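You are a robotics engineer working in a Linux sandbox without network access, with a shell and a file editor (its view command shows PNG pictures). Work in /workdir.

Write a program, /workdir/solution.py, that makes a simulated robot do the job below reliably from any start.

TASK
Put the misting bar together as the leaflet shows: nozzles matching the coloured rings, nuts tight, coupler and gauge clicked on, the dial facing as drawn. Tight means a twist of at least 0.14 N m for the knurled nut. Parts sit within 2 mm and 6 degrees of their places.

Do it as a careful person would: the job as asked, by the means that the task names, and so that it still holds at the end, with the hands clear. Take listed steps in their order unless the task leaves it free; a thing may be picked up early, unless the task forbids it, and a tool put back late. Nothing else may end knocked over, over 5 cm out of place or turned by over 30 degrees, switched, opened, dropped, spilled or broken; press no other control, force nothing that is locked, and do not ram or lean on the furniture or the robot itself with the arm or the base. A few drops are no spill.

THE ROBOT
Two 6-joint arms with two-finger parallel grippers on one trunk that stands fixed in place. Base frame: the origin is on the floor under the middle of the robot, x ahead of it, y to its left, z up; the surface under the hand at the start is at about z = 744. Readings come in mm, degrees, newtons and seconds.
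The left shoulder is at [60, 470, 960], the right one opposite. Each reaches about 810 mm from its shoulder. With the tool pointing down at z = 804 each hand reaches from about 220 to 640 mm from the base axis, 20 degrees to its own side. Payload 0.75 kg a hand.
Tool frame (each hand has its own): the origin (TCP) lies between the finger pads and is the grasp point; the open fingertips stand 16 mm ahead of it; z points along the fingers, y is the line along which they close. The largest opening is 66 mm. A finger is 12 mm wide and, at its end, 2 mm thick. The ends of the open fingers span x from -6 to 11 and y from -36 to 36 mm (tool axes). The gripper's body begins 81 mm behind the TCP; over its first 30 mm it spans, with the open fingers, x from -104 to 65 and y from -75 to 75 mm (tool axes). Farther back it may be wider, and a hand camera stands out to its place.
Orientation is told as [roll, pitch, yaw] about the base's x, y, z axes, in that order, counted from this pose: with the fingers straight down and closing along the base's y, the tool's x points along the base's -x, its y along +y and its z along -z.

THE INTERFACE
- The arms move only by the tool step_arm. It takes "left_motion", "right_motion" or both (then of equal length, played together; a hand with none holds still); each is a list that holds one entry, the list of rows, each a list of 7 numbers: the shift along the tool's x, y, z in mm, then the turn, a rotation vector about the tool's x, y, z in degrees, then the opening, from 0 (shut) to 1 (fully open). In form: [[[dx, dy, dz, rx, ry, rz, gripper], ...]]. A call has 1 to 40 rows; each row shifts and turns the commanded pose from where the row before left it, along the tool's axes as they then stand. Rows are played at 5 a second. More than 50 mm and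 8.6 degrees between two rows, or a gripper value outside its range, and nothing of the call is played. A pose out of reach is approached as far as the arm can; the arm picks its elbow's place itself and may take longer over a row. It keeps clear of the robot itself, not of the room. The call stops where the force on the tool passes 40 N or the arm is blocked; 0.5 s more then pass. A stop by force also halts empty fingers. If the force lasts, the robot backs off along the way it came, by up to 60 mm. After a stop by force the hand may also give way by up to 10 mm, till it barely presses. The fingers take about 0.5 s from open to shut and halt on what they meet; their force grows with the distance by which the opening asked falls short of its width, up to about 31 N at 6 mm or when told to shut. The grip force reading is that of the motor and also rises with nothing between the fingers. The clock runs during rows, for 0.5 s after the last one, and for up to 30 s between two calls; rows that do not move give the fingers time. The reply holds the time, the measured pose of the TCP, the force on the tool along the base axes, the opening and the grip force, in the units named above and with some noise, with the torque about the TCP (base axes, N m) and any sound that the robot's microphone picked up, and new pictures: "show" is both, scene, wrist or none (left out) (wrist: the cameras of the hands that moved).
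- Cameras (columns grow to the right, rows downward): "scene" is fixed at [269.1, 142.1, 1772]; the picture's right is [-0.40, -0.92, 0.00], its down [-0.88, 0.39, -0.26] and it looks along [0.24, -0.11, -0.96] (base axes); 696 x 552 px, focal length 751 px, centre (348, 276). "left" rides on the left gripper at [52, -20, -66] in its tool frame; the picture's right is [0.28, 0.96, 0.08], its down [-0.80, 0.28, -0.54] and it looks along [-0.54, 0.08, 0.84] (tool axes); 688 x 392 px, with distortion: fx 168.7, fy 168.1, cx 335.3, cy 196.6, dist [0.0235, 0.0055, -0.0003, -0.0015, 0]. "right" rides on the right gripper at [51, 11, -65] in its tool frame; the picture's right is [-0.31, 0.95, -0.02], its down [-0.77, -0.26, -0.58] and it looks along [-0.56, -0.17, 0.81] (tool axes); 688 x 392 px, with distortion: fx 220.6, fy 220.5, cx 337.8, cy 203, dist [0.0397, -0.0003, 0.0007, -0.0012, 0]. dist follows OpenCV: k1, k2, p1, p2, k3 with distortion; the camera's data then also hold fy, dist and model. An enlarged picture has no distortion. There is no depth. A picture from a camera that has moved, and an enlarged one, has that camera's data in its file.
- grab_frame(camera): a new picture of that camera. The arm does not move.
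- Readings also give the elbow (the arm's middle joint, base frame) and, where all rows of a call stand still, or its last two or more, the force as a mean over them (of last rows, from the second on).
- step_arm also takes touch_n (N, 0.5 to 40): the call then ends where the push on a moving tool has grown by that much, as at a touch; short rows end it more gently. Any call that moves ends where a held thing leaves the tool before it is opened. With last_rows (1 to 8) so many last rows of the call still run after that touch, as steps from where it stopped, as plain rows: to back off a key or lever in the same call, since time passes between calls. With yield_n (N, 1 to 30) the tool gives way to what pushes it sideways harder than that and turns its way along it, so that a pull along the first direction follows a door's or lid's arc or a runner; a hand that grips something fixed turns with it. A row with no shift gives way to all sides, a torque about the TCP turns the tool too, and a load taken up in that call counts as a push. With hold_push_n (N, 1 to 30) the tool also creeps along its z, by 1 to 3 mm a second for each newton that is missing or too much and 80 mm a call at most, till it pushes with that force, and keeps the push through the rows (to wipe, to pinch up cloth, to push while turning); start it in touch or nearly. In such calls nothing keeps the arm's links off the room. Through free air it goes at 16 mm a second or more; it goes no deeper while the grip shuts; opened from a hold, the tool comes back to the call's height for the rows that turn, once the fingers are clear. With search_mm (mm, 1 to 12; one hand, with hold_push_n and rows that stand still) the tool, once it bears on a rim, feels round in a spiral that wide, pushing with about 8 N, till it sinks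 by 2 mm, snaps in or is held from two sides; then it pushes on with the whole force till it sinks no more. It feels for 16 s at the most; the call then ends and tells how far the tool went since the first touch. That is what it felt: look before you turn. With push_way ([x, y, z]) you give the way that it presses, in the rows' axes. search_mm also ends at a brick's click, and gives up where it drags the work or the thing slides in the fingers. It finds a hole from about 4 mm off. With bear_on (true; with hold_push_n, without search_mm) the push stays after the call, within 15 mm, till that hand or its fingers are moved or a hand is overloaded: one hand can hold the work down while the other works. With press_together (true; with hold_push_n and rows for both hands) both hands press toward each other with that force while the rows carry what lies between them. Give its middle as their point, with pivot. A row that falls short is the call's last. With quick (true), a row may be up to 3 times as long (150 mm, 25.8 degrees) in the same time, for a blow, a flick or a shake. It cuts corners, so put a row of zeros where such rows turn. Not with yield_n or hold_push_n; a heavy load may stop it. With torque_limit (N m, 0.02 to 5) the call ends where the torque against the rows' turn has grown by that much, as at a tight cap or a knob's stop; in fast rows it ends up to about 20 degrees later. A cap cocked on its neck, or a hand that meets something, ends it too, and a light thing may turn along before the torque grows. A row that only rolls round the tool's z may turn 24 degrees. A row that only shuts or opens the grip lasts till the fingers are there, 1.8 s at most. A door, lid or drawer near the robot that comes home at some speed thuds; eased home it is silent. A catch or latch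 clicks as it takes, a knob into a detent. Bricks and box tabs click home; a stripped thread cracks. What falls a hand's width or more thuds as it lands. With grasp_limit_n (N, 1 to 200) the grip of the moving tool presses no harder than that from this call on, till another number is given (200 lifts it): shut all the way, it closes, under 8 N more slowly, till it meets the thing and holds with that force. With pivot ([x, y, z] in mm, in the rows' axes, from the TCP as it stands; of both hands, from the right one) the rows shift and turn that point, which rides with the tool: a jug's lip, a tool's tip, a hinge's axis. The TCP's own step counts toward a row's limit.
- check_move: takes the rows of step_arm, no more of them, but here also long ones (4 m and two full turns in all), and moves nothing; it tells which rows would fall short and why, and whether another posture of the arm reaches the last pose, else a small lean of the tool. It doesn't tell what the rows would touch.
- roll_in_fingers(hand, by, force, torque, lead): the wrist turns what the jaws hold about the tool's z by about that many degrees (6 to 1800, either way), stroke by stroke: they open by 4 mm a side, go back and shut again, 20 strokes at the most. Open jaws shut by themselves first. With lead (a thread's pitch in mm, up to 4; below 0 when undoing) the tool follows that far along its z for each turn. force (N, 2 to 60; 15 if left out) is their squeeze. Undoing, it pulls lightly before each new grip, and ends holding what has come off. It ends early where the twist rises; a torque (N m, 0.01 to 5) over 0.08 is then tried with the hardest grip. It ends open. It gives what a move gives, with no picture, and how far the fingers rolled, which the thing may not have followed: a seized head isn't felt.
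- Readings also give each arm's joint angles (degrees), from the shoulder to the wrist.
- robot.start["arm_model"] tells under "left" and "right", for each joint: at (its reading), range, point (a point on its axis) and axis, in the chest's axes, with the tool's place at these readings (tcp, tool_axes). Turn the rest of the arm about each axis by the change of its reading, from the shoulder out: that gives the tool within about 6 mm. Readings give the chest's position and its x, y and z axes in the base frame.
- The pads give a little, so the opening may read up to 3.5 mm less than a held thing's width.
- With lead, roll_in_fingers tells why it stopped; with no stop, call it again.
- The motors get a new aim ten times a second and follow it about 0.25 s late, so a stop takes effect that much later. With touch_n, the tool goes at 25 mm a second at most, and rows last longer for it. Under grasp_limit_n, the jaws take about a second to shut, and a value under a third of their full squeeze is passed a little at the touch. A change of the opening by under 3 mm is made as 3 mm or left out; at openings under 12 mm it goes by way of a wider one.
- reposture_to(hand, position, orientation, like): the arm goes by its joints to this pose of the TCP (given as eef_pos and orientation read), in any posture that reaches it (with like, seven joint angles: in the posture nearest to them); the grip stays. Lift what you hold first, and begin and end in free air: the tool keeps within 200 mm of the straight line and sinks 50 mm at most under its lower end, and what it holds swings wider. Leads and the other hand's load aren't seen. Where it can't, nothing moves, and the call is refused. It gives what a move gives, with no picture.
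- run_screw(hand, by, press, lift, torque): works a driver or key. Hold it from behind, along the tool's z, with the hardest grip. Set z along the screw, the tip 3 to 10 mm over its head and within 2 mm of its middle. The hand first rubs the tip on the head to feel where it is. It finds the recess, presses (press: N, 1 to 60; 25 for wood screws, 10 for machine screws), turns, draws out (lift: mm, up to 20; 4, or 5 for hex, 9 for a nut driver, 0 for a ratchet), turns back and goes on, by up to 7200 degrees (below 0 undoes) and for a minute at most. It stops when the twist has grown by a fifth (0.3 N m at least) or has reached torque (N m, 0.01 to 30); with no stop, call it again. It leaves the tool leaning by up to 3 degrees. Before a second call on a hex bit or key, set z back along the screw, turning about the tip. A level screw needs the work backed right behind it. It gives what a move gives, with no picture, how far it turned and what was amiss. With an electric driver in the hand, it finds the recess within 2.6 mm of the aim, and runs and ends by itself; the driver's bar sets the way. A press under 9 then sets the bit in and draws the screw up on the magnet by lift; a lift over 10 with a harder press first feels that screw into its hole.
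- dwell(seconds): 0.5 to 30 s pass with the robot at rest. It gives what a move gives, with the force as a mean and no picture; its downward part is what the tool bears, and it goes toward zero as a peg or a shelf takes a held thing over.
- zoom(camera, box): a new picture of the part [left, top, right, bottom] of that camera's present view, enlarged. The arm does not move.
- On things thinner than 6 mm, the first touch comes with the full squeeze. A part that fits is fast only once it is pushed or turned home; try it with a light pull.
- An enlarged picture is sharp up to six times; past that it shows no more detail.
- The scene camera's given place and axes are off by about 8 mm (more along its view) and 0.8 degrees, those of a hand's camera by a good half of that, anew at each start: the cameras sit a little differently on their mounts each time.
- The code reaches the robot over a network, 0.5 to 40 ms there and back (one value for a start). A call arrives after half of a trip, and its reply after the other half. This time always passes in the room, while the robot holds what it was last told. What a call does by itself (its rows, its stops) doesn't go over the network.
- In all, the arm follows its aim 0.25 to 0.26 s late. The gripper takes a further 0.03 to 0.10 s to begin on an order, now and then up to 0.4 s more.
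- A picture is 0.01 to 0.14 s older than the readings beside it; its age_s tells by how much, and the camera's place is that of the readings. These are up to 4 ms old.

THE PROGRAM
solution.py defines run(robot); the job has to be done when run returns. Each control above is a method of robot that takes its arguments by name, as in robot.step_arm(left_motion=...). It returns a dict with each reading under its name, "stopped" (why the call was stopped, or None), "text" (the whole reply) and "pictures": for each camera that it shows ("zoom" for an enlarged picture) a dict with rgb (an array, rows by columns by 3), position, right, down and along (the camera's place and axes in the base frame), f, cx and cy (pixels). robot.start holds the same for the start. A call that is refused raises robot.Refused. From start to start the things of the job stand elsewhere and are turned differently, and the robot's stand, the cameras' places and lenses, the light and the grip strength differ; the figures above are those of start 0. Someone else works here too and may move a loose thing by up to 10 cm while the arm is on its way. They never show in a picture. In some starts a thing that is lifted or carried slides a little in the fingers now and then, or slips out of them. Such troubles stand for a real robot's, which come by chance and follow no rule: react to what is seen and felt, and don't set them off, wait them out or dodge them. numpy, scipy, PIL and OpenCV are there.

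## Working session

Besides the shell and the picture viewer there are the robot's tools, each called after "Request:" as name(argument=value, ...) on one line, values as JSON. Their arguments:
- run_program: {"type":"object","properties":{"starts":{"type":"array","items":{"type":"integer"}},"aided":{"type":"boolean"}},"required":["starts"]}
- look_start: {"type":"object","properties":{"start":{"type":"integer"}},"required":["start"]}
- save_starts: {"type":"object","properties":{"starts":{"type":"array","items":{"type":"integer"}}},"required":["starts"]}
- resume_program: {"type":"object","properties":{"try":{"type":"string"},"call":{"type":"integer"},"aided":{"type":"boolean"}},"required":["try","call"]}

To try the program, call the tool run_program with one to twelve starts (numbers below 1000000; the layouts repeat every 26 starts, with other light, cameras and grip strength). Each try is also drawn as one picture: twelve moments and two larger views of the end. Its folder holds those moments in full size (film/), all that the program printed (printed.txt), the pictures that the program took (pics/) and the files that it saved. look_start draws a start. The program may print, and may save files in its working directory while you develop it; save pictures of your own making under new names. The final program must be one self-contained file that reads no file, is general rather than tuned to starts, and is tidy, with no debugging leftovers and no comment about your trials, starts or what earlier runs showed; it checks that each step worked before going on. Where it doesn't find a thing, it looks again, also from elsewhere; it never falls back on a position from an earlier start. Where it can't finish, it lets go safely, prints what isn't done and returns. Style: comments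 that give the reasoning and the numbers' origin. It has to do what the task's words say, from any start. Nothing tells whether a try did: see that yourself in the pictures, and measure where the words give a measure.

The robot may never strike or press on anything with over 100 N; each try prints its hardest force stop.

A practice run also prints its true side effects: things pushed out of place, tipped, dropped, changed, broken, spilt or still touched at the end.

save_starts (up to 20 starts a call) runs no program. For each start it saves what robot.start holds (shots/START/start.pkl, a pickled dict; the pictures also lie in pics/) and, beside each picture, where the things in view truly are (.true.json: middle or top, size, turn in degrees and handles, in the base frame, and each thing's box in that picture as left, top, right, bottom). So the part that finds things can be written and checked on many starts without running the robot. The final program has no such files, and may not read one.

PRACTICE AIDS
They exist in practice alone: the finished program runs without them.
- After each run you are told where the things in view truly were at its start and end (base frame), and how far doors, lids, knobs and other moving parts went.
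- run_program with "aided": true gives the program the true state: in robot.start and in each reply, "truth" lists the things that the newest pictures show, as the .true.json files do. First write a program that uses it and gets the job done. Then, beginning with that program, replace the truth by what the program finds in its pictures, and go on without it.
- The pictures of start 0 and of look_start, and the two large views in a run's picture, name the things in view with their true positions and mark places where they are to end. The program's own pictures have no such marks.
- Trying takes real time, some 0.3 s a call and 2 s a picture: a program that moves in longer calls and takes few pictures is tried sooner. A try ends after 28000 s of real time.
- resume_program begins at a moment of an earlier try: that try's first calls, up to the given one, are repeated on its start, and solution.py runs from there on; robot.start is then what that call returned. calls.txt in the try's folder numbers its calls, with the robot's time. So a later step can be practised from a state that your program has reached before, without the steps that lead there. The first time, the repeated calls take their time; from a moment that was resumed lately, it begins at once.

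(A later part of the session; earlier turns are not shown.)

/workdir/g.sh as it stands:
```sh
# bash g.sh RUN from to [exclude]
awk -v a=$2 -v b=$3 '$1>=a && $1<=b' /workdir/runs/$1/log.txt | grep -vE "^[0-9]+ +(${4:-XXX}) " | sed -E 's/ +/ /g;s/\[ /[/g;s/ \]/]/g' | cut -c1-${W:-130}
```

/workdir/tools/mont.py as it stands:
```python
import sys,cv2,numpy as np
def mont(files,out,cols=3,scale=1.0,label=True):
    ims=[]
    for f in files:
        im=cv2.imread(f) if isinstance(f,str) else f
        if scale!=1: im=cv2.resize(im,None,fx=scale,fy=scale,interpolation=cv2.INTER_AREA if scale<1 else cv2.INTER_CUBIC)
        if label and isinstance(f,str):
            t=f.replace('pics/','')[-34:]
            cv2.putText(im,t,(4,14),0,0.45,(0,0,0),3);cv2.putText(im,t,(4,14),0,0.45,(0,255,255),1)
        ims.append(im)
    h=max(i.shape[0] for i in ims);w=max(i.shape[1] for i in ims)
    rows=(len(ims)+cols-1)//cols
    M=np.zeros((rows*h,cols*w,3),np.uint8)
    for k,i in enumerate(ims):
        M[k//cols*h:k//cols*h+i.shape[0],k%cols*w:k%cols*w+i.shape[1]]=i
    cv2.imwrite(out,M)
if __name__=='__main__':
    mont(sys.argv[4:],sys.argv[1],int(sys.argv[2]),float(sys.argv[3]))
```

```bash
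cd /workdir && W=150 bash g.sh 069_start2010 903 920 'draw' | cut -c1-150; echo; W=150 bash g.sh 069_start2013 538 556 'draw' | cut -c1-150; echo; W=150 bash g.sh 069_start2021 174 194 'draw| land ' | cut -c1-150; python3 tools/summ.py 069_start2019 1500; ls runs/069_start2021/d11[0-9]*.jpg | xargs -n1 basename | tr '\n' ' '
```

```text
906 see left bar0.75/222 cou0.98/156
906 land left [0.7 -0.5 -35.3 -0.5 -0.7 -0.1] [0.7 -0.3 5.1] 77.94
907 land left [1. -0.6 -12.5 0.2 -0.1 -0.] [1.5 -1.4 5.] 78.64
908 land left [2.6 -2.4 -1.4 -0.2 -0.4 0.2] [4.6 -3.6 8.] 78.58
908 land left [2.6 -2.4 -1.4 -0.2 -0.4 0.2] [4.6 -3.6 8.] 78.58
908 landed 0 [2.6 -2.4 -1.4 -0.2 -0.4 0.2]
909 land left [-1. 1.6 -21.2 0.3 0.2 0.] [3.8 -1.7 3.6] 77.96
910 land left [-7.2 2.6 -19.2 1.4 0.1 -1.2] [-3.5 0.8 -8.1] 77.84
911 land left [-9.9 3.8 -18.5 2.6 0.7 -2.1] [-13.4 4.4 -19.9] 78.54
912 TEXT step_arm stopped in row 4 (left hand): the force on the tool passed its limit at 61 N (the readings are from after the stop); the commanded p
912 BLOCKED stopped in row 4 (left hand): the force on the tool passed its limit at 61 N (the readings are from after the stop); the commanded pose is
915 LEG coupler [314.9 -112.7] left cost 2.4 to -188 lean [40.3 50.]
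917 see left bar0.81/210 cou0.07/154
917 gone coupler [314.9 -112.7 760.6]
917 see left +cou0.96/125 cou0.95/124
917 LEG coupler [304.9 -110.7] left cost 3.1 to -188 lean [35.1 55.]
919 see left cou0.89/156
919 land left [-1.1 -0.9 -36.2 -1. -0.9 -0.1] [-1.1 -0.8 3.1] 80.52
920 land left [0.2 -0.7 -10.8 0.1 -0.1 -0.1] [-1. -1.8 4.9] 81.84

541 see right bar0.93/105 rac0.89/479 nut0.98/66
541 land right [7. 3.2 -9.3 1.4 -2.1 -0.3] [3.8 4.2 31.] 49.16
542 land right [7.5 5.6 4.4 0.6 -0.9 -0.2] [7.5 4.9 38.7] 53.26
542 land right [7.5 5.6 4.4 0.6 -0.9 -0.2] [7.5 4.9 38.7] 53.26
542 land right [7.5 5.6 4.4 0.6 -0.9 -0.2] [7.5 4.9 38.7] 53.26
542 landed 0 [7.5 5.6 4.4 0.6 -0.9 -0.2]
543 land right [-7.9 -3.9 -19.5 -1.6 2.1 0.1] [0. 1.2 5.1] 49.08
544 land right [-8.2 -3.9 -18.2 -1.5 1.1 0.7] [-3.9 0.7 -6.3] 47.88
545 land right [-8.8 -5.1 -18. -2.3 1.4 1.3] [-8.1 -0.6 -18.] 49.10
546 land right [-9.4 -6.7 -17.9 -4. 2.2 1.9] [-13.6 -3.4 -36.] 51.52
547 landed 1 [-10.9 -8.9 -17.6 -5.7 2.9 2.7]
548 land right [19.3 13.9 -15.6 5.9 -3.2 -2.5] [1.4 2.8 10.3] 49.99
549 land right [21.9 15.6 16.8 0.8 -1.7 -0.7] [6. 5.3 32.6] 60.47
549 land right [21.9 15.6 16.8 0.8 -1.7 -0.7] [6. 5.3 32.6] 60.47
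549 land right [21.9 15.6 16.8 0.8 -1.7 -0.7] [6. 5.3 32.6] 60.47
549 landed 2 [21.9 15.6 16.8 0.8 -1.7 -0.7]
551 took nut 18.00 31.60
554 slid bar 0.11 1.00 [-7.6 2.4 0. 0. 0. 2.6]
554 see right bar1.00/155 lea1.00/25 rac0.95/542
555 see right bar1.00/155 lea1.00/24 rac0.96/542
556 see right nut0.78/77
556 seated True [-0.1 0.1 -0. 0. 0. 0.]

174 land left [0.3 -0.8 -6.8 0.2 -0.2 -0.1] [3.2 -1. 5.6] 61.79
175 land left [0.6 -1.2 -0.8 -0.1 -0.6 -0.2] [2.7 -4. 7.4] 61.64
175 land left [0.6 -1.2 -0.8 -0.1 -0.6 -0.2] [2.7 -4. 7.4] 61.64
175 landed 0 [0.6 -1.2 -0.8 -0.1 -0.6 -0.2]
176 sink [-0.6 0.3 7.7 0.1 0.6 0.1] [3.2 -3.9 8.] [-4.6 3.5 2.4]
177 sink [1.2 -1.4 4.7 -0. 0.3 0.1] [1.8 -2.3 6.4] [0.2 0.5 2.5]
178 sink [1.7 -1.5 4.1 -0.1 0.1 0.1] [1.5 -0. 2.4] [-2.6 1.8 7.8]
178 inserted red nozzle -120 4.15
191 LEG red nozzle [562.1 153.4] left cost 0.1 to -120 lean [90. 15.]
193 see left bar0.94/1285 lea0.84/277
194 see left red0.88/52
194 land left [0.3 -2.2 -21.9 0.5 -1.3 0.] [0.2 -2.2 4.6] 60.29
== 069_start2019 strokes 37 2:0.28 4:0.29 2:0.28 3:0.68 2:0.33
15 gone coupler [347.2 39.3 762.1] ; 15 gone yellow nozzle [405.5 11.9 749.3] ; 15 gone nut [450.5 -66.9 754.] ; 15 gone nut [504. -200.3 754.] ; 17 gone bar [522.4 146.8 753.3] ; 17 gone nut [486.1 -49.8 746.4] ; 28 gone bar [530.5 101.1 747.2] ; 28 gone gauge [446.3 -166. 761.9] ; 28 gone yellow nozzle [413.9 14.3 749.9] ; 28 gone nut [450.1 -75.6 749.9] ; 28 gone nut [487.3 -207.9 749.9] ; 28 gone nut [485.7 -322.8 749.9] ; 42 gone coupler [355.1 45.6 762.8] ; 126 took strainer 0.00 17.80 ; 129 gone coupler [343.3 59.4 762.2] ; 168 slid strainer 0.61 0.77 [0.2 0.8 5.4 0.6 3. 1.4] ; 176 inserted strainer 120 8.01 ; 234 landed 1 [1.1 3.4 1.2 0.6 -0.6 0.3] ; 252 gone nut [583.9 306.9 746.4] ; 263 gone leaflet [721.5 181.6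 746.9] ; 829 landed 1 [-3.2 -1.2 -1.5 -0.3 0.1 -0.2] ; 972 snap@18 ; 1010 slid bar 0.43 0.95 [-6.2 -6.9 0. 0. 0. -0.] ; 1027 dial -1.00 115.26 120.24 ; 1046 snap@18
d1113.jpg d1122.jpg d1123.jpg d1131.jpg d1134.jpg d1143.jpg d1144.jpg d1157.jpg d1158.jpg d1160.jpg d1164.jpg d1173.jpg 
```

```bash
cd /workdir && W=220 bash g.sh 069_start2013 515 541 'draw| land ' | cut -c1-220; sed -n '528,543p' runs/069_start2013/calls.txt | cut -c1-330
```

```text
515 land left [1.2 -1.7 1.5 -0.5 -0.1 -0.4] [2.1 -4.9 9.4] 52.51
515 landed 0 [1.2 -1.7 1.5 -0.5 -0.1 -0.4]
517 took nut 30.70 31.60
517 stroke -120 left 95 nut 58.48 bar [504. -84.6] -101.74
523 see left bar0.96/622 lea0.97/374 nut0.98/90
523 land left [1.9 -2.2 -35.4 -0.5 -0.8 -0.2] [1.1 -1.7 4.4] 50.53
524 land left [0.2 -1.3 -10.6 -0.3 0. -0.3] [1.5 -2.8 6.2] 51.80
525 land left [0.7 -1.3 -1.9 -0.5 -0.1 -0.3] [1.8 -4.6 8.] 51.89
526 land left [1.2 -0.8 1. -0.6 -0.3 -0.2] [2.4 -4.7 9.1] 51.57
526 landed 0 [1.2 -0.8 1. -0.6 -0.3 -0.2]
528 took nut 30.70 31.60
528 stroke -120 left 95 nut 57.98 bar [504.5 -85.] -101.85
529 TEXT step_arm stopped in row 6 (left hand): the torque grew by the amount asked; the commanded pose is now the measured one
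535 nip 0.25 0.24 0.19 0.22 0.23 0.24
541 see right bar0.93/105 rac0.89/479 nut0.98/66
541 land right [7. 3.2 -9.3 1.4 -2.1 -0.3] [3.8 4.2 31.] 49.16
528 957.5 s step_arm
529 960.5 s step_arm
530 961.2 s step_arm
531 961.9 s step_arm
532 962.6 s step_arm
533 963.3 s step_arm
534 964.0 s step_arm
535 964.8 s step_arm
536 965.5 s reposture_to
537 967.0 s step_arm
538 969.1 s step_arm
539 976.7 s step_arm
540 983.8 s step_arm
541 983.8 s grab_frame
542 985.1 s step_arm
543 986.8 s step_arm
```

```bash
cd /workdir && rm -f v/a.png; python3 tools/mont.py v/a.png 2 1 runs/069_start2021/d1160.jpg runs/069_start2021/d1164.jpg runs/069_start2021/d1173.jpg runs/069_start2010/d0906.jpg
```

```text
(no output)
```

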